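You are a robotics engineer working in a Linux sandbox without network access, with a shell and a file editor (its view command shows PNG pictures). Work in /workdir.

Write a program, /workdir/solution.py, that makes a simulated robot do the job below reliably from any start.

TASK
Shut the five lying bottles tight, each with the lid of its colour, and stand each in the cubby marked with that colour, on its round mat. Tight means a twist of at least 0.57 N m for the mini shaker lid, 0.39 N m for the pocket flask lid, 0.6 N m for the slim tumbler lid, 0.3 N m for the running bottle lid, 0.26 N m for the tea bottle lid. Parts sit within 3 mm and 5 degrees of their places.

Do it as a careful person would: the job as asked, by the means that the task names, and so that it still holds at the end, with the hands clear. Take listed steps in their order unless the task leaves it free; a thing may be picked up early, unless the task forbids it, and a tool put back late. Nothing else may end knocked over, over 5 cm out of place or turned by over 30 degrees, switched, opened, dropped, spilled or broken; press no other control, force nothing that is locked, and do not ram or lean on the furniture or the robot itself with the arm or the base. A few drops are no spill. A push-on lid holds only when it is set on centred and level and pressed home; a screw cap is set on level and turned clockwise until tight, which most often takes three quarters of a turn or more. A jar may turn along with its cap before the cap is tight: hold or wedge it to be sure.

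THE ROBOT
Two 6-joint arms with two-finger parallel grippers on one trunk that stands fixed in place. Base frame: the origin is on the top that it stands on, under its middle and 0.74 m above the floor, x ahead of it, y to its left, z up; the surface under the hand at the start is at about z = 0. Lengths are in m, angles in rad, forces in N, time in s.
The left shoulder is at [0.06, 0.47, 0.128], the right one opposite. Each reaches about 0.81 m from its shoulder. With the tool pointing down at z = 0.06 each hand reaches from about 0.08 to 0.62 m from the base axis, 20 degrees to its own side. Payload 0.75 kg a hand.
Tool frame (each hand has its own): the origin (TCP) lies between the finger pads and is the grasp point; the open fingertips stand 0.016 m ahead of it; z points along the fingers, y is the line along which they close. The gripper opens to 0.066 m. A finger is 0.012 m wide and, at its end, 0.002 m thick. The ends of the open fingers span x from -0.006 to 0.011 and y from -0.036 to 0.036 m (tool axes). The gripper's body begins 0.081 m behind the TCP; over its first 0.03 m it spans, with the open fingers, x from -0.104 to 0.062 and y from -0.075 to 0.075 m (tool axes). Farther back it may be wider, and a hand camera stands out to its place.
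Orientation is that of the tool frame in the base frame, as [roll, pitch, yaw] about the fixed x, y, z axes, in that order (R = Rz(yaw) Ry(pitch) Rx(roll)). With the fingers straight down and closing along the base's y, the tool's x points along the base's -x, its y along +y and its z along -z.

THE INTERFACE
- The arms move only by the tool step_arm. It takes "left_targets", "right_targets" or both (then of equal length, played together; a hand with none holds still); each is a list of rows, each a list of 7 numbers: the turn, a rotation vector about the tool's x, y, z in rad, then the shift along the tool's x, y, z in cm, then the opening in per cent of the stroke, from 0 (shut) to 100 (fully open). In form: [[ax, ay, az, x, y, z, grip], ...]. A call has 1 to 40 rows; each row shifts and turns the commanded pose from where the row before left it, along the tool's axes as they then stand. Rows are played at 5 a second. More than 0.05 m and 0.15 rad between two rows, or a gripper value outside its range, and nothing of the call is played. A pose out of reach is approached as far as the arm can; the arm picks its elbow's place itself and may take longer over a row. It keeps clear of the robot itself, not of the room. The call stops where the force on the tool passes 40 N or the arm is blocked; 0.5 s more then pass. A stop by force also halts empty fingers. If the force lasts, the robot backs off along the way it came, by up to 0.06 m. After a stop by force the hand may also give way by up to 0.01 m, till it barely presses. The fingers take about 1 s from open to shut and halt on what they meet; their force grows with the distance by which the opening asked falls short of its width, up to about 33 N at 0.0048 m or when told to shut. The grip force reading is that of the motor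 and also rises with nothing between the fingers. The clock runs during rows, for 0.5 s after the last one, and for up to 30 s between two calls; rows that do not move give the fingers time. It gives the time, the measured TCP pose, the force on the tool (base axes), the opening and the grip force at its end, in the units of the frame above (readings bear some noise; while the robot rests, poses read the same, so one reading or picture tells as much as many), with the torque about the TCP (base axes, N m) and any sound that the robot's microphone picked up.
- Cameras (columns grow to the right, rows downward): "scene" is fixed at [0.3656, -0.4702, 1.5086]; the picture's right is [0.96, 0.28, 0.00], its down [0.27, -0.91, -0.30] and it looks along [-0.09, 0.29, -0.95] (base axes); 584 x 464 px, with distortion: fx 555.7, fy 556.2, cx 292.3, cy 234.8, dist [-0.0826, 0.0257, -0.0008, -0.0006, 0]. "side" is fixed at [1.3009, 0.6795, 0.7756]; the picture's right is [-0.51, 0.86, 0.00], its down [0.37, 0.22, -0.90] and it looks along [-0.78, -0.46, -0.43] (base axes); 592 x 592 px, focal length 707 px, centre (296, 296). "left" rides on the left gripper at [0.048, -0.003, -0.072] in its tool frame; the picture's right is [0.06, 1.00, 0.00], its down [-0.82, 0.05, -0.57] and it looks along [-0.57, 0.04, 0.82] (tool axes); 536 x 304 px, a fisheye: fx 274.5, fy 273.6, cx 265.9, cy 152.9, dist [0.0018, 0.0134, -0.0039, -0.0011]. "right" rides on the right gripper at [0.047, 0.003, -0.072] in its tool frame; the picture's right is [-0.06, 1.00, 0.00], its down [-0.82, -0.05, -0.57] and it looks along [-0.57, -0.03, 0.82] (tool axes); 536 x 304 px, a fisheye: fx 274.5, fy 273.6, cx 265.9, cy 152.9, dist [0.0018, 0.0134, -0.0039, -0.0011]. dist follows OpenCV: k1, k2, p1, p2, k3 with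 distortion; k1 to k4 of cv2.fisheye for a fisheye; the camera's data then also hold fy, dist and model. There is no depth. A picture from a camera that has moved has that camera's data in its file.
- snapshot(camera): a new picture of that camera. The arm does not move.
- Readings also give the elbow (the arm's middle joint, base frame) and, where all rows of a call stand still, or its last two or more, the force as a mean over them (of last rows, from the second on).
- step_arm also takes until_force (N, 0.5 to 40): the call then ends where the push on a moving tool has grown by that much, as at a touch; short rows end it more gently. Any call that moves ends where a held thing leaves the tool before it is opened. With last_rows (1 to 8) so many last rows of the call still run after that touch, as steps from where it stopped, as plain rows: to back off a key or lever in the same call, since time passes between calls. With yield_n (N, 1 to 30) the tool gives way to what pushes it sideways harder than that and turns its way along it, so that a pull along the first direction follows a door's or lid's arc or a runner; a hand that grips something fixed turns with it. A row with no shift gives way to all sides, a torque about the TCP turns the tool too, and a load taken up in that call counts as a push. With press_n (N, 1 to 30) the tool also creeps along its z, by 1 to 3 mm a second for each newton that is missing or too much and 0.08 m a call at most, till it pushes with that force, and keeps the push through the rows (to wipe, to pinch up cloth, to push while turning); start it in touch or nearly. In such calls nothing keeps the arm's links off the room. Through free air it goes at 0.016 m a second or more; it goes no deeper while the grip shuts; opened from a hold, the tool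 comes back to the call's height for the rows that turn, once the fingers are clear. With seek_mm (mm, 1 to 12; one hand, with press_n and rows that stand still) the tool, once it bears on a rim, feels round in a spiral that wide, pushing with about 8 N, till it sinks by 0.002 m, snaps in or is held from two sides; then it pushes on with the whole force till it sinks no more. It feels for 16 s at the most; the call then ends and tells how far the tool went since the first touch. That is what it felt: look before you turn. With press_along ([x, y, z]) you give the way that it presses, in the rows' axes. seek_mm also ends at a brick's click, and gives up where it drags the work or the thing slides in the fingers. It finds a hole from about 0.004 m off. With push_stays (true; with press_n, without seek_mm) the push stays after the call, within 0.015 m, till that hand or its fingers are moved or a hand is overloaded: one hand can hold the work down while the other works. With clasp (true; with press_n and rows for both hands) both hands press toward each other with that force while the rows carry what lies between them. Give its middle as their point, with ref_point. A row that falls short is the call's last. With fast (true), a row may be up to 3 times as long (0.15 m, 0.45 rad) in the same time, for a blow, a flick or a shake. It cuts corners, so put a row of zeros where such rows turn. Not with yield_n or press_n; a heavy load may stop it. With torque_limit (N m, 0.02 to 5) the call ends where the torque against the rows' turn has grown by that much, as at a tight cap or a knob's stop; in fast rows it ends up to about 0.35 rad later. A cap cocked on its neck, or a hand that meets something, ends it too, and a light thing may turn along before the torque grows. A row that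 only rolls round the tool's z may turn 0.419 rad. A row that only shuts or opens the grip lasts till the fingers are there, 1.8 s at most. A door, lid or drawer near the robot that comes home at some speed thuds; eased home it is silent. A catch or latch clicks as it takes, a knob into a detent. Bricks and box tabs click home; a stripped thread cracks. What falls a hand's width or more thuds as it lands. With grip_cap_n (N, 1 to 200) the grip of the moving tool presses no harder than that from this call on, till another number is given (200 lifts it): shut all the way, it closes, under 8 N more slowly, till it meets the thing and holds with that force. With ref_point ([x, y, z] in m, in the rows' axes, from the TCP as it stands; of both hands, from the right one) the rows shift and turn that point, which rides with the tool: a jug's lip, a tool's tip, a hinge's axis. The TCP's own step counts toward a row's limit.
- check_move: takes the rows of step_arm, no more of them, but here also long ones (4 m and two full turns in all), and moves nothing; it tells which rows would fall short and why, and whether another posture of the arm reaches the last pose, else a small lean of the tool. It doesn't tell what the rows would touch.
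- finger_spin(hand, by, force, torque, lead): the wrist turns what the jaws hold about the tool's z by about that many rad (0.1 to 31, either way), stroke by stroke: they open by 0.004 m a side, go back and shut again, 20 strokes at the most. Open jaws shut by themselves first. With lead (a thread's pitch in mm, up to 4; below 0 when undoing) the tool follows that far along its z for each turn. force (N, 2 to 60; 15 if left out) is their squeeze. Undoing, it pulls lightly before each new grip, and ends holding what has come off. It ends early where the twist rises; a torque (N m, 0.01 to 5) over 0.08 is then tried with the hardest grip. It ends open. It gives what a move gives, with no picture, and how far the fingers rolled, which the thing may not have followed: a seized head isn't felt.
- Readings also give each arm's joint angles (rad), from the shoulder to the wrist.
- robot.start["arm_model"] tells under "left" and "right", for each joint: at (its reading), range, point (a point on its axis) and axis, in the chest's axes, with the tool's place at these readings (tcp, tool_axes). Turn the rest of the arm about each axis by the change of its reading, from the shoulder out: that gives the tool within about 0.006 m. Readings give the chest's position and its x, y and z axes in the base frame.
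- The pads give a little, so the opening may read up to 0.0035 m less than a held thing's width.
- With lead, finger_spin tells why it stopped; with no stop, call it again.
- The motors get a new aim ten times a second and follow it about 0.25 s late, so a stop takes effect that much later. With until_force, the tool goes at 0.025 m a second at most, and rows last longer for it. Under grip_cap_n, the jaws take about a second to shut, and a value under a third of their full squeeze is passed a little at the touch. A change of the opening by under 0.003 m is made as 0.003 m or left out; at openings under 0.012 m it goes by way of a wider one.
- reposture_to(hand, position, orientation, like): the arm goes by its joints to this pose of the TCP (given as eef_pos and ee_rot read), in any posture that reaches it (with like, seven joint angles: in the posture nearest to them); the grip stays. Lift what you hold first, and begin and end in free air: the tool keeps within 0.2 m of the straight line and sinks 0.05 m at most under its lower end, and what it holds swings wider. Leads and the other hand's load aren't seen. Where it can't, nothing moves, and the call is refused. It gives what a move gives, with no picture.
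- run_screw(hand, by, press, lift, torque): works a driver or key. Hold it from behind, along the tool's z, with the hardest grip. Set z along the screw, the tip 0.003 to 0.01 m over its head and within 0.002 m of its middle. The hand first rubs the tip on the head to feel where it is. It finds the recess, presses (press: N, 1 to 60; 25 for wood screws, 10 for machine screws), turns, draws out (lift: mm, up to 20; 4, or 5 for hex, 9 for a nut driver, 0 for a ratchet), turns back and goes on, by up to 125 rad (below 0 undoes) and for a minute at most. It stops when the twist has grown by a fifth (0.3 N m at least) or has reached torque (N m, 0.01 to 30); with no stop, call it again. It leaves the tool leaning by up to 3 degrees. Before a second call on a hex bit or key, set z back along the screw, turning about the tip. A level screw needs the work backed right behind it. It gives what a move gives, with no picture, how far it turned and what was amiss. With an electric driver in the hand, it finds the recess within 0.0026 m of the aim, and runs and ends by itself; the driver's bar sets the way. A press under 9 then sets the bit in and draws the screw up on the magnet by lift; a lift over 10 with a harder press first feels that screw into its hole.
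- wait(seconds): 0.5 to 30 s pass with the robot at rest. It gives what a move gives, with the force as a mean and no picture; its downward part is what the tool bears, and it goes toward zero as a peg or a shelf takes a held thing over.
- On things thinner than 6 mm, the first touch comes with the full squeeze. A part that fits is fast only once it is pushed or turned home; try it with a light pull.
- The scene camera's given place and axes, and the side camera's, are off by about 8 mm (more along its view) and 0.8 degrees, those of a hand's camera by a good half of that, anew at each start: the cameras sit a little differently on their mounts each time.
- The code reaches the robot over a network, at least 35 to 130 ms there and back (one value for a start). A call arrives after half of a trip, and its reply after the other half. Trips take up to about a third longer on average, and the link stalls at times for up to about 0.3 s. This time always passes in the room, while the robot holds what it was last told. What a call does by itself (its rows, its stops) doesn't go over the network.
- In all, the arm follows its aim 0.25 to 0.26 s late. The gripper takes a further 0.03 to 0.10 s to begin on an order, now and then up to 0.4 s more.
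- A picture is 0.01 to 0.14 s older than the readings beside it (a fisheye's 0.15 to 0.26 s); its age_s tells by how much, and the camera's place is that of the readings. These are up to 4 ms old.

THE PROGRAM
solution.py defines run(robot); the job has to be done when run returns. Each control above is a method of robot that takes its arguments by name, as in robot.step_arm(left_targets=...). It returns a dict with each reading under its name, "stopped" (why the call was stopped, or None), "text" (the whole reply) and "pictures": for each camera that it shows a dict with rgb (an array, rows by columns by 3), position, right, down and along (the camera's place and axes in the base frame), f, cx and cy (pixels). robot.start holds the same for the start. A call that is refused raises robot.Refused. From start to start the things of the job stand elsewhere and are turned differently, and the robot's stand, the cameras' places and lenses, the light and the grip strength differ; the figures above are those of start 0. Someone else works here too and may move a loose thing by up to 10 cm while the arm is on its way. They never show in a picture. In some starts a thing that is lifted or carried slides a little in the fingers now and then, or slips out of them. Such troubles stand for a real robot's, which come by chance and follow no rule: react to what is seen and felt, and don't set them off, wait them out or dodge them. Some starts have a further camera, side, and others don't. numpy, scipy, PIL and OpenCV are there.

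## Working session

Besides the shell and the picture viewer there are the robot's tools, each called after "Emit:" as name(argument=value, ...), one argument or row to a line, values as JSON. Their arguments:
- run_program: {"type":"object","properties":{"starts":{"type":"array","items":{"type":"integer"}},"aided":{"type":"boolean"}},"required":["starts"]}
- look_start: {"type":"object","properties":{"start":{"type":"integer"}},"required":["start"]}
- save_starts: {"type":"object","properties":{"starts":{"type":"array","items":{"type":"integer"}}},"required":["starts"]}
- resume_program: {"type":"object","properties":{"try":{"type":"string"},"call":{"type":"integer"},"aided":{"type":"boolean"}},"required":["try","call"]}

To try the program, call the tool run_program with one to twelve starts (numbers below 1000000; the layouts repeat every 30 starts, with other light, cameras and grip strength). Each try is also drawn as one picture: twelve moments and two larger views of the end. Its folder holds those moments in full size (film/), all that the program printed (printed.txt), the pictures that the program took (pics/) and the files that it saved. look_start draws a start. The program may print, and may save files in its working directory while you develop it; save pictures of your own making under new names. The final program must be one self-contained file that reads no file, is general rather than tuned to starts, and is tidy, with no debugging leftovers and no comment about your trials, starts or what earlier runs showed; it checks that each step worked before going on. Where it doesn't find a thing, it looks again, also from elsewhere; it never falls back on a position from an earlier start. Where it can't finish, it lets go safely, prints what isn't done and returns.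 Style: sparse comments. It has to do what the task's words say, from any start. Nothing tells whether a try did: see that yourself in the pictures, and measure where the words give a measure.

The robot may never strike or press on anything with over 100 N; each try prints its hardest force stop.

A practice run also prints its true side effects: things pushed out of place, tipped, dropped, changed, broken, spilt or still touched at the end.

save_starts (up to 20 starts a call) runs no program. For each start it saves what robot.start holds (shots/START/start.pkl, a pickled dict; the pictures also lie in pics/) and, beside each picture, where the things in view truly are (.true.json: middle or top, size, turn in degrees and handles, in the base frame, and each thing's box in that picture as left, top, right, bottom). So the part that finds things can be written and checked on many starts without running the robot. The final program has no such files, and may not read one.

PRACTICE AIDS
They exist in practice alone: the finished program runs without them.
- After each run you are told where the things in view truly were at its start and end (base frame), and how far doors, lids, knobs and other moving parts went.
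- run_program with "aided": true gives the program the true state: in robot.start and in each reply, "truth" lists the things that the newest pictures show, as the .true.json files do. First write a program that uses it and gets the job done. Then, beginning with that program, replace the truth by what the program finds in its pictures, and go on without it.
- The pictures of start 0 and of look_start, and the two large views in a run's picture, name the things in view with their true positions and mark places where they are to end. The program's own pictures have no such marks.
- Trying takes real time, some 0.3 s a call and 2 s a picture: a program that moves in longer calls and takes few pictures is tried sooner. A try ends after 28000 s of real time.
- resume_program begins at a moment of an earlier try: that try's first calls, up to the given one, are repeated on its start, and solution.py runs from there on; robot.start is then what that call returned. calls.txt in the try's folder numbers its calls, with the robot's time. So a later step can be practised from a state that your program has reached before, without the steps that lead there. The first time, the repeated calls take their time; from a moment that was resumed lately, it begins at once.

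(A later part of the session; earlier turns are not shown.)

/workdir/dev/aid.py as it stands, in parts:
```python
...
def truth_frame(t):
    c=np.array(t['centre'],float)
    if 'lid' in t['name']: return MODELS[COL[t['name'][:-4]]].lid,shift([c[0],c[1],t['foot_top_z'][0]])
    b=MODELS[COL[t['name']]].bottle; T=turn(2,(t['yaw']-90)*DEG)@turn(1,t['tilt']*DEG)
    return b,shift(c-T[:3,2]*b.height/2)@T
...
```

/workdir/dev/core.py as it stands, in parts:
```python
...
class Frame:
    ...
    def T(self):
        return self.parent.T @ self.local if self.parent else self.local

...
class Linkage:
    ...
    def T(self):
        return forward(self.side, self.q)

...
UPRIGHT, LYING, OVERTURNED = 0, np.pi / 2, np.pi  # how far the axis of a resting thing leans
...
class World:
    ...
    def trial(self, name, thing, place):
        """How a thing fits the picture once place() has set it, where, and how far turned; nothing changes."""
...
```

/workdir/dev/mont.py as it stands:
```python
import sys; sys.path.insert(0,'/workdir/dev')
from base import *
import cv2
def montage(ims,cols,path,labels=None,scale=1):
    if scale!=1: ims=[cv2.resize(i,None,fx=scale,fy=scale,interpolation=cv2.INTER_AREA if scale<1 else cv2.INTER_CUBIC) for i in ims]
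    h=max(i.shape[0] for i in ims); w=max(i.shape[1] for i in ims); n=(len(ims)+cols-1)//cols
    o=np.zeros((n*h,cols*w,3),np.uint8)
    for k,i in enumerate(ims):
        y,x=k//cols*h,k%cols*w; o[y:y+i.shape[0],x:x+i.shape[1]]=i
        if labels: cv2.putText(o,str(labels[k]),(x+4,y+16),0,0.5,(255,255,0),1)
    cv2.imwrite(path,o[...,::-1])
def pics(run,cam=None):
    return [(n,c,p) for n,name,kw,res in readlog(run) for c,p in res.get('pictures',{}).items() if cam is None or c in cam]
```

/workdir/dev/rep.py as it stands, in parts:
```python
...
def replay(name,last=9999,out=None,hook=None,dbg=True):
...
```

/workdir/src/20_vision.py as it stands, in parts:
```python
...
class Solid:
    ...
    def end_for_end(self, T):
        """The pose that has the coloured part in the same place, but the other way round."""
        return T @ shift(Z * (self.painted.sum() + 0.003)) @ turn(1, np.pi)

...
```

```bash
cd /workdir/dev; cat mz.py; cat ld.py | head -60; cat rep.py | head -60; cat r1.py; sed -n 1,140p ../src/20_vision.py
```

```text
from mont import *
import sys,os
# mz.py run/n[:x0:y0:x1:y1],... cols scale gamma
cols=int(sys.argv[2]); sc=float(sys.argv[3]); gam=float(sys.argv[4]) if len(sys.argv)>4 else .7
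ims=[];names=[];cache={}
for spec in sys.argv[1].split(','):
    if '/' in spec: run,spec=spec.split('/')
    if run not in cache: cache={run:{n:p['rgb'] for n,c,p in pics('/workdir/runs/'+run)}}
    n,*b=map(int,spec.split(':')); x0,y0,x1,y1=b or (0,0,999,999)
    im=cache[run][n][y0:y1,x0:x1]; im=(255*(im/255.)**gam).astype(np.uint8)
    im=cv2.resize(im,None,fx=sc,fy=sc,interpolation=cv2.INTER_CUBIC)
    f='/workdir/runs/%s/dbg_%03d.npy'%(run,n)
    if os.path.exists(f) and len(sys.argv)<=5:
        for x,y,k in np.load(f): cv2.circle(im,(int((x+.5-x0)*sc),int((y+.5-y0)*sc)),1,[(90,90,255),(0,255,0),(255,0,0)][int(k)],-1)
    ims.append(im); names.append('%s %d'%(run[-2:],n))
montage(ims,cols,'/workdir/pics/m.png',names)
import sys,pickle,time
import core
from core import *
np.set_printoptions(precision=2,suppress=True,linewidth=200)
import __main__
__main__.Refused=type("Refused",(Exception,),{})
def load(run,n):
    job=pickle.load(open('/workdir/runs/%s/w_%03d.pkl'%(run,n),'rb'))
    for t in [*job.world.bottles.values(),*job.world.lids.values()]:
        m=MODELS[t.model.tint]; t.shape=m.lid if t.shape is t.model.lid else m.shut if t.shape is t.model.shut else m.bottle; t.model=m
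    job.world.look=lambda n:{}
    return job
def show(w):
    print('rack',w.rack.T[:3,3]*1000,bearing(w.rack.T[:3,0])/DEG)
    for t in w.wanted: print(t.name,t.found,(t.middle*1000).round(),'lean %.0f'%(t.lean/DEG),'yaw %.0f'%(bearing(t.T[:3,2])/DEG),'cap'*t.capped,'tight'*t.tight,'shelved'*bool(t.shelved),t.moves,t.setbacks)
def why(space,T):
    q=solve_joints(space.side,T)[None]
    c,r=arm_spheres(space.side,q,space.width); c=c[0]
    d=space.rack[1].distance(apply(space.rack[0],c))-r
    out=[]
    for nm,m in (('up',COVER_LINK==1),('fore',(COVER_LINK>1)&(COVER_LINK<5)),('hand',(COVER_LINK==5)&(COVER_SLIDE==0)),('fing',COVER_SLIDE!=0)):
        out.append('%s %.1f'%(nm,d[m].min()*1000))
    return ' '.join(out)+' q3 %.2f q5 %.2f'%(q[0,2],q[0,4])
"""open-loop replay of a run's events with the present vision code"""
import core,pickle,sys,collections,time
from core import *
from base import readlog
np.set_printoptions(precision=1,suppress=True,linewidth=200)
LIDH={'pink':.029,'blue':.0325,'cream':.027,'green':.0347,'orange':.0285}
def short(t): return t.shape.tint[:2]+('L' if t.shape is t.model.lid else 'S' if t.shape is t.model.shut else '') if hasattr(t,'model') else 'rack'
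def centre(t): return apply(t.T,Z*(LIDH[t.model.tint] if t.shape is t.model.lid else t.model.bottle.height)/2)
def events(run):
    out=[]
    with open(run+'/events.pkl','rb') as f:
        while True:
            try: out.append(pickle.load(f))
            except EOFError: return out
def replay(name,last=9999,out=None,hook=None,dbg=True):
    run='/workdir/runs/'+name; L={n:res for n,k,kw,res in readlog(run)}
    class R: start=L[0]; Refused=KeyError
    job=Job(R()); w=job.world; Arm.grip=lambda s,width:None; truth={t['name']:t for t in L[0].get('truth',[])}; rec=[]; lids=dict(w.lids)
    for e in events(run):
        if e[0]=='flags':
            for k,(shut,shelved) in e[1].items():
                b=w.bottles[k]; b.shelved=shelved
                if shut and b.shape is not b.model.shut:
                    b.shape=b.model.shut; l=w.lids[k]; l.found=False
                    for a in w.arms.values():
                        if a.load is l: a.load=None
            continue
        kind,n=e[:2]
        if n>last: break
        if kind=='call':
            class Rb:
                def go(s): return L[n]
            w.robot=Rb(); w.arms[e[2]].call('go',e[3])
        elif kind=='snap':
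            w.views[e[2]]=View(L[n]['pictures'][e[2]],w.views[e[2]].white); truth={t['name']:t for t in L[n].get('truth',[])}
        elif kind=='find_rack': w.find_rack(e[2])
        elif kind=='attach':
            t=(lids if e[3][1] else w.bottles)[e[3][0]]; t.found=True; job.attach(w.arms[e[2]],t,e[4],e[5])
        elif kind=='release':
            if w.arms[e[2]].load: job.release(w.arms[e[2]],sigma=.003 if name<'019' else e[3])
        elif kind=='centre': w.centre(w.arms[e[2]].tool if e[2] in SIDE else lids[e[2][0]],w.bottles[e[3][0]],*e[4:])
        elif kind=='unsettle': (lids if e[2][1] else w.bottles)[e[2][0]].unsettle(e[3])
        elif kind=='study':
            if hook: hook(n,e[2],w,truth)
            S=w.study(e[2]); p=w.rack.T[:2,3]; gauge=np.r_[p-[min((.1635,.2135),key=lambda v:abs(v-p[0])),min((0,.05),key=lambda v:abs(v-p[1]))],0]; o=[]
            for t,x in S.items():
                if x.support+x.against<8: continue
                tr=truth.get(getattr(t,'name',0)); s=''
                if tr and t.found:
                    d=(apply(inverse(w.rack.T),centre(t))+np.r_[p,0]-gauge-tr['centre'])*1000; tilt=angle_between(t.T[:3,2],Z)/DEG-tr['tilt']
                    s='(%.0f,%.0f,%.0f'%tuple(d)+('|%.0f)'%tilt if abs(tilt)>1.2 else ')'); rec.append((name,n,e[2],short(t),bool(t.parent),x.support,x.against,x.count,*d,tilt,tr['centre'][0]-(p-gauge[:2])[0]<.02 and abs(tr['centre'][1])<.36,tr['tilt'],t.shelved))
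                o.append('%s%s:%d/%d%s'%(short(t),'*'*bool(t.parent),x.support,x.against,s))
            if out: print(n,'look',e[2],*o,*['MISS '+short(t) for t in w.wanted if not t.found],file=out,flush=True)
            if S and dbg: np.save(run+'/dbg_%03d.npy'%n,np.vstack([np.c_[x.pixels,np.where(x.sure<.3,0,1+(np.abs(x.miss)>2.4*x.noise))] for x in S.values()]))
    return job,rec
def summary(rec):
    G=collections.defaultdict(list)
    for r in rec:
        if r[2] in SIDE and r[7]>40 and not r[14] and not (r[0]=='018_start4' and r[3]=='blS'): G[(r[3],'hand' if r[4] else 'cubby' if r[12] else 'lying' if r[13]>45 else 'table')].append(r[5:12])
    for k in sorted(G,key=lambda k:(k[1],k[0])):
from rep import *
for spec in sys.argv[1].split(','):
    run,n=spec.split(':'); replay(run,int(n),sys.stdout)
# ---------------------------------------------------------------- pictures

# hue and its half range in degrees, least and most chroma, least and most brightness against the table
TINTS = {
    'blue': (241, 25, 0.28, 9, 0.08, 1.1),
    'green': (170, 19, 0.2, 9, 0.06, 9),
    'orange': (52, 16, 0.58, 9, 0.12, 9),
    'pink': (-2, 24, 0.16, 9, 0.08, 9),
    'cream': (78, 24, 0.075, 0.27, 0.36, 9),
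    'wood': (61, 22, 0.2, 0.62, 0.05, 0.85),
}


def band(x, low, high, soft):
    return np.clip(np.minimum(x - low, high - x) / soft + 0.5, 0, 1)


def colourfulness(rgb):
    """Hue and chroma as one complex number."""
    log = np.log(np.maximum(rgb, 0) + 0.03)
    return log[..., 0] - log[..., 1] + 1j * ((log[..., 0] + log[..., 1]) / 2 - log[..., 2])


def likeness(rgb, tint, faded=False):
    """How much white-balanced colours look like a tint, from 0 to 1; sheen fades a colour."""
    colour = colourfulness(rgb)
    chroma, bright = np.abs(colour), rgb.max(-1)
    if tint == 'black':
        return band(bright, -1, 0.36, 0.1) * band(chroma * (bright + 0.03), -1, 0.042, 0.02)
    if tint == 'grey':
        return band(bright, 0.5, 9, 0.1) * band(chroma, -1, 0.06, 0.03)
    hue, spread, c0, c1, v0, v1 = TINTS[tint]
    off = (np.angle(colour) / DEG - hue + 180) % 360 - 180
    c0 = max(c0 / 2, 0.075) if faded else c0
    least = np.maximum(c0, 0.8 - 0.65 * bright) if tint == 'orange' else c0  # wood in the shade comes near it
    return band(off, -spread, spread, 10) * band(chroma, least, c1, min(c0 / 2, 0.15)) * band(bright, v0, v1, v0 / 2)


class View:
    """A picture with its lens; points are given in the camera's frame."""

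    def __init__(self, picture, white=None):
        self.rgb, self.f = picture['rgb'], picture['f']
        self.K = np.array([[self.f, 0, picture['cx']], [0, picture.get('fy', self.f), picture['cy']], [0, 0, 1]])
        self.dist = np.array(picture.get('dist', np.zeros(5)), float)
        self.fisheye = picture.get('model') == 'fisheye'
        u, _, v = np.linalg.svd(np.array([picture['right'], picture['down'], picture['along']]).T)
        self.stated = pose(u @ v, picture['position'])
        self.white = self.table_grey() if white is None else white
        self.glare = 255 / self.white.max()
        self.image = np.minimum(self.rgb / self.white, self.glare).astype(np.float32)

    def table_grey(self):
        """The colour of the table; where that is overexposed, its shaded parts tell the cast."""
        spots = np.mgrid[0.28:0.46:0.004, -0.5:0.5:0.004, 0:1].reshape(3, -1).T
        px = self.project(apply(inverse(self.stated), spots))
        px = px[self.inside(px)].round().astype(int)
        colours = self.rgb[px[:, 1], px[:, 0]].astype(float)
        colours = colours[colours.min(1) > 0.6 * np.percentile(colours.min(1), 80)]
        cast = np.median(unit(colours[colours.max(1) <= max(248, np.percentile(colours.max(1), 3))]), 0)
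        return cast * (np.median(colours, 0) / cast).max()

    def inside(self, px):
        return ((px >= 1) & (px <= np.array(self.rgb.shape[1::-1]) - 2)).all(-1)

    def project(self, points):
        k, xy, z = self.dist, points[..., :2], points[..., 2:]
        if self.fisheye:
            theta = np.arctan2(np.linalg.norm(xy, axis=-1, keepdims=True), z)
            xy = unit(xy) * np.where(theta < 1.5, theta * np.polyval([*k[3::-1], 1], theta ** 2), 9)
        else:
            xy = np.clip(xy / np.maximum(z, 1e-3), -2, 2)
            r2 = (xy ** 2).sum(-1, keepdims=True)
            xy = xy * (np.polyval([k[4], k[1], k[0], 1], r2) + 2 * (xy @ k[[3, 2]])[..., None]) + r2 * k[[3, 2]]
        return xy * np.diag(self.K)[:2] + self.K[:2, 2]

    def rays(self, px):
        lens = cv2.fisheye if self.fisheye else cv2
        xy = lens.undistortPoints(np.asarray(px, float).reshape(-1, 1, 2), self.K, self.dist)[:, 0]
        return unit(np.c_[xy, np.ones(len(xy))])

    def across(self, points, normals, offsets):
        """Colours at pixel offsets along the normals of points, and whether they lie in the picture."""
        px = self.project(unit(points)[:, None] + np.asarray(offsets)[:, None] / self.f * normals[:, None])
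        px = px.astype(np.float32)
        return cv2.remap(self.image, px[..., 0], px[..., 1], cv2.INTER_LINEAR), self.inside(px)

    def edges(self, points, normals, tint, shady, reach, rim=0.0):
        """How many pixels the border of a tint lies outside each point, and how sure that is.
        Black beyond it is taken for a finger in the way, unless the background there is shady.
        Seen at a glancing angle, a rim that many pixels wide may mirror the room and show no tint."""
        offsets = np.arange(-reach - 3 - rim, reach + 3.1, 0.5)
        colours, seen = self.across(points, normals, offsets)
        count = len(offsets) - 12

        def mean(first, last):
            return sum(colours[:, k:k + count] for k in range(first, last)) / (last - first)

        inner, outer = mean(0, 4), mean(9, 13)
        sure = tinted = likeness(inner, tint, tint != 'wood')
        if tint != 'black':
            sure = sure * band(np.abs(colourfulness(outer) / (colourfulness(inner) + 1e-6) - 1), 0.35, np.inf, 0.2)
        if rim > 1:
            behind = maximum_filter1d(tinted, 2 * int(rim) + 1, origin=int(rim), mode='nearest')
            sure = np.maximum(sure, behind * band(np.abs(np.log((inner + 0.03) / (outer + 0.03))).max(-1), 0.2, 9, 0.1))
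        sure = sure * (1 - likeness(outer, tint)) * (seen[:, :count] & seen[:, 12:] & (offsets[6:-6] >= -reach))
        step = inner - outer
        # against the table, shadows blur the step in brightness, so lean on the step in colour
        shade = {'black': 0, 'cream': 0.85}.get(tint, 0.5) * (outer.mean(-1, keepdims=True) > 0.45)
        contrast = step - shade * step.mean(-1, keepdims=True)
        full = np.maximum((step * contrast).sum(-1), 1e-4)
        sharp = ((mean(4, 6) - mean(7, 9)) * contrast).sum(-1) / full
        score = sure * sharp.clip(0, 1) * np.linalg.norm(contrast, axis=-1) ** 0.5
        i = np.arange(len(points))
        j = np.argmax(score * np.exp(-0.7 * (offsets[6:-6] / reach) ** 2), 1)
        near = colours[i[:, None], j[:, None] + np.arange(3, 10)] - outer[i, j, None]
        covered = ((near * contrast[i, j, None]).sum(-1) / full[i, j, None]).clip(-0.15, 1.15)
        sure = sure[i, j] * (sharp[i, j] > 0.3)
        if tint != 'black':
            sure = sure * np.where(shady, 1, 1 - likeness(outer[i, j], 'black'))
        return offsets[j + 6] + (covered.sum(1) - 3.5) / 2, sure


# ---------------------------------------------------------------- shapes
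# outline(eye, f) lists (tint, points, outward normals) of the colour borders seen from eye

def outward(points, tangents, away, eye):
    normals = unit(np.cross(tangents, points - eye))
    return normals * np.sign((normals * away).sum(1))[:, None]


class Solid:
    """A body of revolution about z. Profile rows: radius, height, 1 if coloured up to the next row."""

    def __init__(self, tint, profile):
        self.tint, self.profile = tint, np.array(profile, float)
        self.radius, self.height = self.profile[:, :2].max(0)
        self.middle = Z * self.height / 2
        wide = self.profile[:-1, 2] * np.diff(self.profile[:, 1]) > 0.011
        self.painted = np.array([self.profile[:-1][wide, 1].min(), self.profile[1:][wide, 1].max()])
```

```bash
cd /workdir/dev; sed -n 140,361p ../src/20_vision.py; OMP_NUM_THREADS=1 python3 mz.py 031_start50015/3,14,149,151,154,159 3 1.0 0.8 x
```

```text
        self.painted = np.array([self.profile[:-1][wide, 1].min(), self.profile[1:][wide, 1].max()])

    def end_for_end(self, T):
        """The pose that has the coloured part in the same place, but the other way round."""
        return T @ shift(Z * (self.painted.sum() + 0.003)) @ turn(1, np.pi)

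    def hit(self, eye, rays):
        """For each ray: whether it first meets a coloured face, and how far off it meets any."""
        depth, coloured = np.full(len(rays), np.inf), np.zeros(len(rays))
        for (r0, h0, colour), (r1, h1, _) in zip(self.profile, self.profile[1:]):
            with np.errstate(all='ignore'):
                if h0 == h1:
                    t = (h0 - eye[2]) / rays[:, 2]
                    r = np.linalg.norm(eye[:2] + t[:, None] * rays[:, :2], axis=1)
                    meets = [(t, (r - r0) * (r - r1) <= 0)]
                else:
                    k = (r1 - r0) / (h1 - h0)
                    r = r0 + k * (eye[2] - h0)
                    a = (rays ** 2) @ [1, 1, -k * k]
                    b = rays @ [eye[0], eye[1], -r * k]
                    root = np.sqrt(b * b - a * (eye[:2] @ eye[:2] - r * r))
                    meets = [(t, np.abs(eye[2] + t * rays[:, 2] - (h0 + h1) / 2) <= abs(h1 - h0) / 2)
                             for t in ((-b - root) / a, (-b + root) / a)]
                for t, on_face in meets:
                    first = on_face & (t > 0) & (t < depth)
                    depth[first], coloured[first] = t[first], colour
        return coloured, depth

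    def depth(self, eye, rays):
        near = np.linalg.norm(np.cross(self.middle - eye, rays), axis=1) < np.hypot(self.radius, self.height / 2)
        depth = np.full(len(rays), np.inf)
        if near.any():
            depth[near] = self.hit(eye, rays[near])[1]
        return depth

    def blends(self, eye, rays, tint):
        """Which rays meet something of this tint, against which no border of that tint would show."""
        return np.isfinite(self.depth(eye, rays)) if tint == self.tint else False

    def girth(self, height):
        return 2 * np.interp(height, self.profile[1:-1, 1], self.profile[1:-1, 0])

    def filling(self):
        """Points well inside the coloured part."""
        low, high = self.painted + [0.004, -0.004]
        h, a = grid(np.linspace(low, high, 2 + int((high - low) / 0.02)), np.arange(8) * np.pi / 4)
        r = 0.375 * self.girth(h)
        return np.c_[r * np.cos(a), r * np.sin(a), h]

    def outline(self, eye, f):
        step = 5 * np.linalg.norm(eye - self.middle) / f
        points, tangents = [], []
        for (r0, h0, colour), (r1, h1, _) in zip(self.profile, self.profile[1:]):
            if r0 > 0:
                a = np.linspace(0, 2 * np.pi, int(np.clip(2 * np.pi * r0 / step, 24, 90)), endpoint=False) + 0.01
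                points.append(np.c_[r0 * np.cos(a), r0 * np.sin(a), h0 + 0 * a])
                tangents.append(np.c_[-np.sin(a), np.cos(a), 0 * a])
            if h0 == h1 or not colour:
                continue
            graze = (r0 + (r1 - r0) / (h1 - h0) * (eye[2] - h0)) / max(np.hypot(*eye[:2]), 1e-9)
            if abs(graze) < 1:
                for radial in level(bearing(eye) + np.array([1, -1]) * np.arccos(graze)):
                    start, run = r0 * radial + h0 * Z, (r1 - r0) * radial + (h1 - h0) * Z
                    count = int(np.clip(angle_between(start - eye, start + run - eye) * f / 4, 1, 40))
                    points.append(start + (np.arange(count)[:, None] + 0.5) / count * run)
                    tangents.append(np.tile(run, (count, 1)))
        points = np.vstack(points)
        rays = unit(points - eye)
        normals = unit(np.cross(np.vstack(tangents), rays))
        probes = np.vstack([rays + px / f * normals for px in (-2.5, -0.01, 0.01, 2.5)])
        a, b, c, d = self.hit(eye, probes)[0].reshape(4, -1)
        border = (a == b) & (b != c) & (c == d)
        return [(self.tint, points[border], (normals * (b - c)[:, None])[border])]

    def distance(self, points):
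        d = np.stack([np.hypot(points[..., 0], points[..., 1]) - self.radius,
                      np.abs(points[..., 2] - self.height / 2) - self.height / 2], -1)
        return np.linalg.norm(d.clip(0), axis=-1) + d.max(-1).clip(max=0)

    def spheres(self):
        r = min(self.radius, self.height / 2)
        core = [(0, 0, h, r) for h in np.linspace(r, self.height - r, int(self.height / r))]
        rims = [((self.radius - 0.005) * np.cos(a), (self.radius - 0.005) * np.sin(a), h, 0.005)
                for a in np.arange(8) * np.pi / 4 for h in (0.005, self.height - 0.005)]
        return np.array(core + rims)


class Fingers:
    """The straight edges of the two fingers in the tool's frame."""
    CORNERS = np.array([[8.7, 0.2, 17.3], [-1.1, -0.2, 16.3], [-25.7, 6.7, -50], [18.7, 24.6, -35]]) / 1000
    TAPER = 0.203  # how much the gap between them widens with depth
    middle = np.zeros(3)

    def __init__(self, width):
        self.width = width

    def outline(self, eye, f):
        found = []
        for mirror in (1, -1):
            P = (self.CORNERS + Y * self.width / 2) * [1, mirror, 1]
            for i, j, count in ((0, 1, 8), (1, 2, 20), (0, 3, 20)):
                points = np.linspace(P[i], P[j], count + 5)[2:-3]
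                found.append((points, outward(points, P[j] - P[i], points - P.mean(0), eye)))
        return [('black', *map(np.vstack, zip(*found)))]


class Balls:
    """Spheres round an arm, as something that hides things."""
    T, tint = np.eye(4), 'black'

    def __init__(self, centres, radii):
        self.centres, self.radii, self.shape = centres, radii, self

    def depth(self, eye, rays):
        along = rays @ (self.centres - eye).T
        beyond = ((self.centres - eye) ** 2).sum(1) - self.radii ** 2
        with np.errstate(invalid='ignore'):
            t = along - np.sqrt(along ** 2 - beyond)
        return np.where(t > 0.02, t, np.inf).min(1)

    def blends(self, eye, rays, tint):
        return False


class Rack:
    """The row of cubbies; its origin is on the table under the middle mat, x out of the openings."""
    PITCH, MAT, FLOOR, TOP, BOARD = 0.128, 0.038, 0.012, 0.2335, 0.012
    BACK, FRONT, LIP, HALF = -0.0565, 0.0353, 0.048, 0.326
    TAG_HALF, TAG_DEPTH = 0.035, 0.0327
    middle, tint = np.zeros(3), 'wood'

    def __init__(self, order):
        self.order = order
        walls = [((self.BACK, y - self.BOARD / 2, 0), (self.FRONT, y + self.BOARD / 2, self.TOP))
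                 for y in (np.arange(6) - 2.5) * self.PITCH]
        self.boxes = np.array(walls + [
            ((self.BACK, -self.HALF, 0), (self.LIP, self.HALF, self.FLOOR)),
            ((self.BACK, -self.HALF, self.TOP - self.BOARD), (self.FRONT, self.HALF, self.TOP)),
            ((self.BACK, -self.HALF, 0), (self.BACK + self.BOARD, self.HALF, self.TOP))])

    def mat(self, tint):
        return np.array([0, (self.order.index(tint) - 2) * self.PITCH, self.FLOOR])

    def floor(self, points):
        x, y = points[..., 0], points[..., 1]
        return self.FLOOR * ((self.BACK < x) & (x < self.LIP) & (np.abs(y) < self.HALF))

    def depth(self, eye, rays):
        with np.errstate(all='ignore'):
            t = (self.boxes - eye) / rays[:, None, None]
        enter, leave = t.min(2).max(-1), t.max(2).min(-1)
        return np.where((enter < leave) & (enter > 0), enter, np.inf).min(1)

    def blends(self, eye, rays, tint):
        if tint not in self.order:
            return False
        mat = self.mat(tint)
        floor = eye + rays * (mat[2] - eye[2]) / np.minimum(rays[:, 2:], -1e-6)
        return np.linalg.norm(floor - mat, axis=1) < self.MAT + 0.004

    def outline(self, eye, f):
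        found = []
        a = np.arange(40) * np.pi / 20
        ring = np.c_[np.cos(a), np.sin(a), 0 * a]
        k = np.linspace(-0.8, 0.8, 6)
        tag = np.r_[np.c_[0 * k - 1, k, 0 * k], np.c_[k, 0 * k + 1, 0 * k], np.c_[k, 0 * k - 1, 0 * k]]
        for tint in self.order:
            points = self.mat(tint) + self.MAT * ring
            free = np.all([self.depth(eye, unit(p - eye)) > np.linalg.norm(p - eye, axis=1) - 0.003
                           for p in (points, points + 0.005 * ring)], 0)
            found.append((tint, points[free], outward(points, np.cross(Z, ring), ring, eye)[free]))
            if eye[2] > self.TOP + 0.05:
                centre = [self.FRONT - self.TAG_DEPTH / 2, self.mat(tint)[1], self.TOP]
                points, away = centre + tag * [self.TAG_DEPTH / 2, self.TAG_HALF, 0], np.trunc(tag)
                found.append((tint, points, outward(points, np.cross(Z, away), away, eye)))
        lines = [((x, -self.HALF, z), (x, self.HALF, z), 40) for x, z in (
            (self.LIP, 0), (self.LIP, self.FLOOR), (self.BACK, 0), (self.BACK, self.TOP))]
        for y in (-self.HALF, self.HALF):
            lines += [((self.BACK, y, z), (self.FRONT, y, z), 8) for z in (0, self.TOP)]
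            lines += [((x, y, 0), (x, y, self.TOP), 8) for x in (self.BACK, self.FRONT)]
        points = np.vstack([np.linspace(p, q, n + 2)[1:-1] for p, q, n in lines])
        rays = unit(points - eye)
        normals = unit(np.cross(np.vstack([np.tile(np.subtract(q, p), (n, 1)) for p, q, n in lines]), rays))
        b, c = (np.isfinite(self.depth(eye, rays + px / f * normals)) for px in (-0.4, 0.4))
        return found + [('wood', points[b != c], (normals * (1.0 * b - c)[:, None])[b != c])]

    def distance(self, points):
        d = np.abs(points[..., None, :] - self.boxes.mean(1)) - np.ptp(self.boxes, axis=1) / 2
        return (np.linalg.norm(d.clip(0), axis=-1) + d.max(-1).clip(max=0)).min(-1)


class Model:
    """Sizes of one bottle and its lid, given in mm, and the twist that shuts it."""
    NECK, FOOT, BEVEL, WALL = 0.0206, 0.0078, 0.001, 0.0027
    lead, travel = 0.004 / (2 * np.pi), 0.006  # how far the lid sinks in a radian, and in all

    def __init__(self, name, tint, twist, steel, bottle, lid):
        self.name, self.tint, self.twist, self.steel = name, tint, twist, steel
        r, neck, length, slope = np.array(bottle) / 1000
        lid_r, self.skirt, boss_r, boss_h, cover = np.array(lid) / 1000
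        self.neck, self.seat, self.shoulder = neck, length - cover, length - self.NECK - slope
        bare = 0 if steel else 1
        foot = [(0, 0, 0), (r, 0, 0), (r, self.FOOT, 1)] if steel else [(0, 0, 1), (r, 0, 1)]
        body = foot + [(r, self.shoulder, 1), (neck, length - self.NECK, bare)]
        boss = [(boss_r, self.skirt, bare), (boss_r, self.skirt + boss_h, bare)] if boss_r else []
        lid = [(lid_r, 0, 1), (lid_r, self.skirt - self.BEVEL, 1), (lid_r - self.BEVEL, self.skirt, 1),
               *boss, (0, self.skirt + boss_h, 1)]
        self.bottle = Solid(tint, body + [(neck, length, 1), (neck - self.WALL, length, bare), (0, length, bare)])
        self.lid = Solid(tint, [(0, 0, 1)] + lid)
        self.shut = Solid(tint, body + [(neck, self.seat, 1)] + [(a, h + self.seat, c) for a, h, c in lid])


# bottle: radius, neck radius, length, shoulder height
# lid: radius, height, radius and height of the boss on its top, depth of the neck in it when shut
MODELS = {m.tint: m for m in (
    Model('mini shaker', 'pink', 0.57, False, (27.7, 23.2, 145, 2), (28.3, 23.3, 0, 0, 16)),
    Model('pocket flask', 'blue', 0.39, True, (23.9, 19.3, 158.3, 3.3), (23.8, 31.6, 12.55, 0.8, 16.5)),
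    Model('slim tumbler', 'cream', 0.6, True, (27.45, 23.3, 135.5, 3.4), (27.75, 25.5, 0, 0, 16.4)),
    Model('running bottle', 'green', 0.3, False, (26.4, 17.2, 158, 13.7), (21.6, 25.7, 7.5, 9, 16.1)),
    Model('tea bottle', 'orange', 0.26, True, (25.9, 20.75, 150.1, 3.5), (25.4, 27.8, 14.25, 0.6, 16.7)))}
```

View /workdir/pics/m.png

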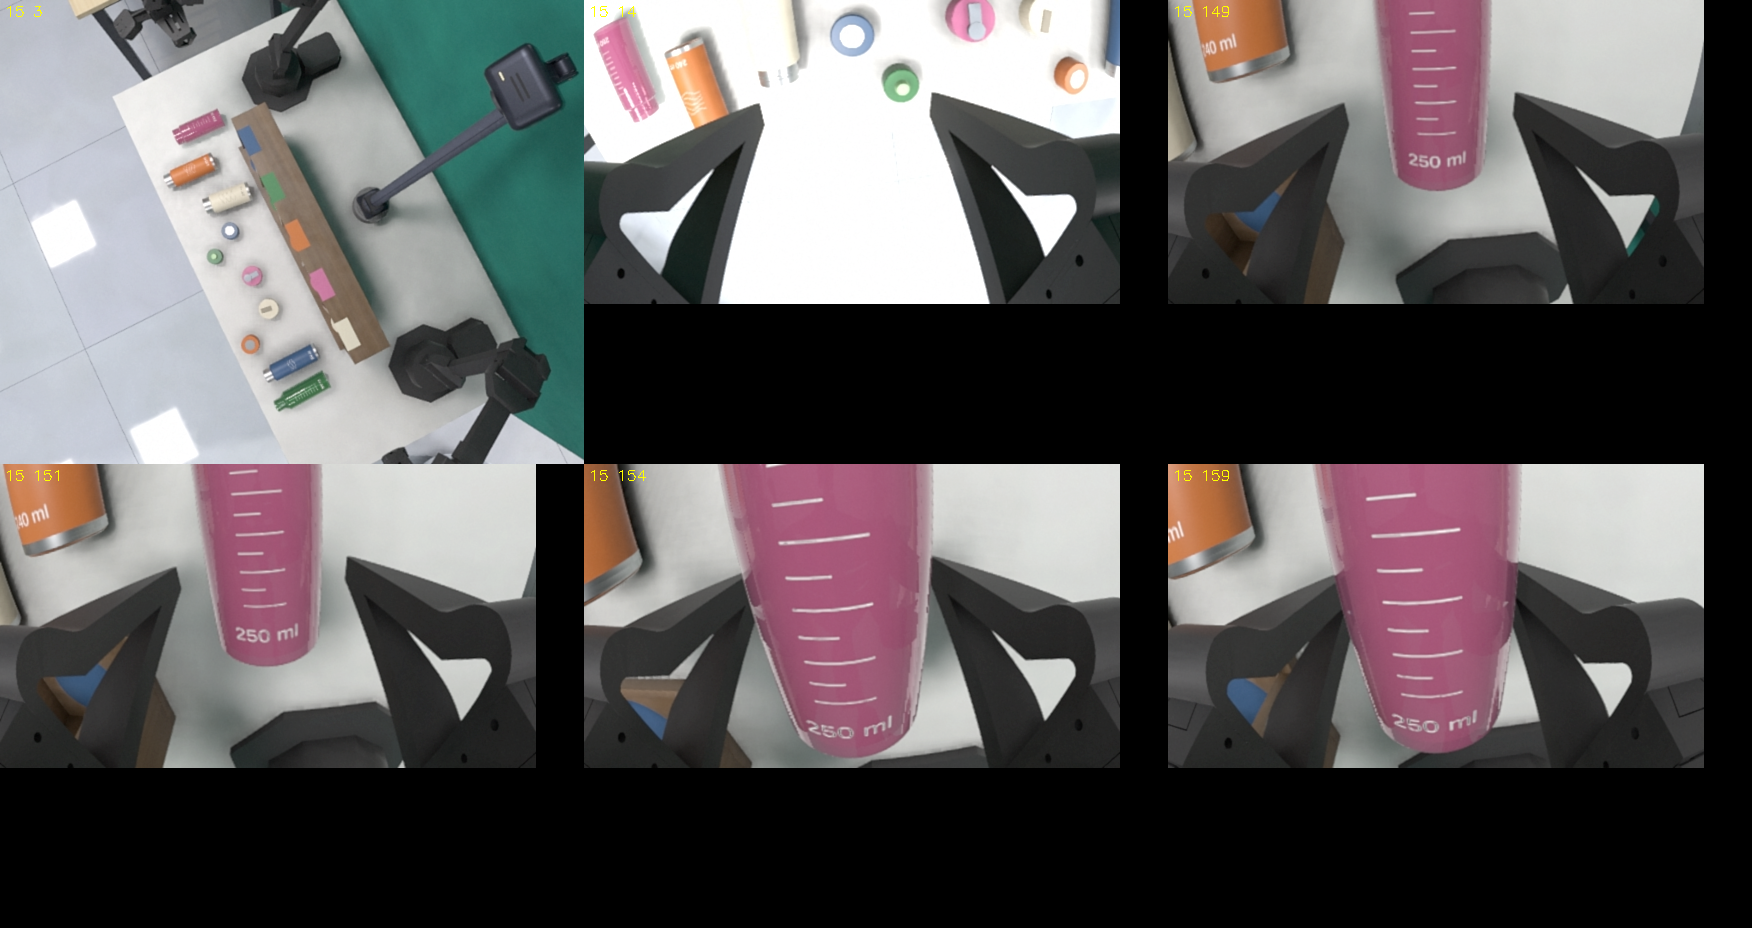

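```bash
cd /workdir/dev; cat aid.py | head -30; cat > fc.py <<'E'
from rep import *
from aid import truth_frame
import glob,os
_study=World.study; G={}
class Done(Exception): pass
def hook(n,name,w,truth): G.update(n=n,truth=truth)
def study(w,name):
    S=_study(w,name)
    for tint in ('pink','green'):
        b=w.bottles[tint]
        if b.found and b in S and not b.parent and b.lean==LYING and not b.capped and S[b].count>10:
            tr=G['truth'].get(b.name); ok=None
            if tr: ok=truth_frame(tr)[1][:3,2]@b.T[:3,2]>0
            r=[w.trial(name,b,partial(w.set_at,name,b,T))[0] for T in (b.T,b.shape.end_for_end(b.T))]
            if ok is False: r=r[::-1]
            if all(r): print(G['run'],G['n'],name,tint,'ok' if ok else 'WRONG' if ok is not None else '?',*['%.0f %.0f %d'%(s.support,s.against,s.count) for s in r],flush=True)
    if all(w.bottles[t].lean==UPRIGHT for t in ('pink',)): raise Done
    return S
World.study=study
for pat in sys.argv[1].split(','):
  for run in sorted(glob.glob('/workdir/runs/'+pat)):
    G['run']=os.path.basename(run)
    try: replay(G['run'],hook=hook,dbg=False)
    except Done: pass
    except Exception as e: print('#',G['run'],repr(e))
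E
export OMP_NUM_THREADS=1; time python3 fc.py 031_start50015
```

```text
"""dev world initialised from the truth"""
from core import *
from base import Log
import pickle
np.set_printoptions(precision=2,suppress=True,linewidth=200)
COL={m.name:t for t,m in MODELS.items()}
def truth_frame(t):
    c=np.array(t['centre'],float)
    if 'lid' in t['name']: return MODELS[COL[t['name'][:-4]]].lid,shift([c[0],c[1],t['foot_top_z'][0]])
    b=MODELS[COL[t['name']]].bottle; T=turn(2,(t['yaw']-90)*DEG)@turn(1,t['tilt']*DEG)
    return b,shift(c-T[:3,2]*b.height/2)@T
def diff(A,B): return np.r_[(B[:3,3]-A[:3,3])*1000,rotvec(B[:3,:3]@A[:3,:3].T)/DEG]
class Aid:
    def __init__(s,robot,rx,ry):
        s.robot=Log(robot); st=s.reading=robot.start; B=s.belief=Belief(); s.arms={h:Arm(s,h) for h in SIDE}; s.cams={}; s.white={}; s.things={}
        for t in st.get('truth',[]):
            sh,T=truth_frame(t); s.things[t['name']]=Frame(B,T,[0,0,.01*('lid' not in t['name']),.0005,.0005,0],shape=sh)
        s.rack=Frame(B,shift([rx,ry,0]),[0,0,.002,.001,.001,0],shape=Rack(['blue','green','orange','pink','cream']))
        for c,p in st['pictures'].items():
            v=View(p); s.white[c]=v.white
            if c in SIDE:
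                tool=s.arms[c].tool; s.cams[c]=Frame(B,inverse(read_pose(st,c))@v.stated,[.3*DEG]*3+[.005]*3,tool); S,B.P=fit(v,s.cams[c],[tool])
            else: s.cams[c]=Frame(B,v.stated,[.6*DEG]*3+[.008]*3)
            S,B.P=fit(v,s.cams[c],[s.rack,*s.things.values()])
    def look(s,c,only=None):
        r=s.robot.snapshot(camera=c); s.truth={t['name']:t for t in r.get('truth',[])}; v=View(r['pictures'][c],s.white[c])
        T0=s.cams[c].T; S,s.belief.P=fit(v,s.cams[c],only or [s.rack,*s.things.values()])
        print(s.robot.n,'look',c,'innov',diff(T0,s.cams[c].T),' '.join('%s%s:%d/%d'%(getattr(t.shape,'tint','rack')[:2],'L'*int(getattr(t.shape,'height',1)<.05),x.support,x.against) for t,x in S.items() if x.support+x.against>8))
        if S: np.save('dbg_%03d.npy'%s.robot.n,np.vstack([np.c_[x.pixels,np.where(x.sure<.3,0,1+(np.abs(x.miss)>1))] for x in S.values()]))
        return S
031_start50015 3 scene pink WRONG 76 3 84 59 2 62
031_start50015 3 scene green ok 48 1 50 34 15 53
031_start50015 5 left green ok 92 0 95 45 34 92
031_start50015 7 left green ok 36 0 39 28 7 39
031_start50015 9 left pink WRONG 21 4 31 32 0 33
031_start50015 9 left green ok 12 1 13 11 1 13
031_start50015 12 right pink WRONG 11 18 73 24 2 68
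031_start50015 14 right pink WRONG 37 9 55 55 0 57
031_start50015 16 right green ok 32 1 34 27 7 36
031_start50015 18 scene pink WRONG 76 4 84 57 0 60
031_start50015 18 scene green ok 48 1 50 34 16 53
031_start50015 35 left green ok 79 1 87 42 31 85
031_start50015 37 left green ok 82 2 90 45 36 86
031_start50015 40 left green ok 89 4 105 44 29 90
031_start50015 56 left pink WRONG 9 3 17 8 1 17
031_start50015 63 right pink WRONG 13 1 15 11 0 11
031_start50015 95 left pink WRONG 12 6 25 18 2 25
031_start50015 96 scene pink WRONG 55 4 65 49 3 54
031_start50015 129 scene pink WRONG 11 3 17 9 2 17
031_start50015 149 right pink WRONG 73 16 98 79 0 92
031_start50015 151 right pink WRONG 59 24 97 81 1 91
031_start50015 154 right pink WRONG 61 15 107 74 1 97
031_start50015 168 right pink WRONG 59 22 88 69 3 81
031_start50015 170 right pink WRONG 60 22 98 86 0 93
031_start50015 174 right pink WRONG 63 18 107 75 3 98
real	0m34.026s
user	0m33.510s
sys	0m0.484s
```

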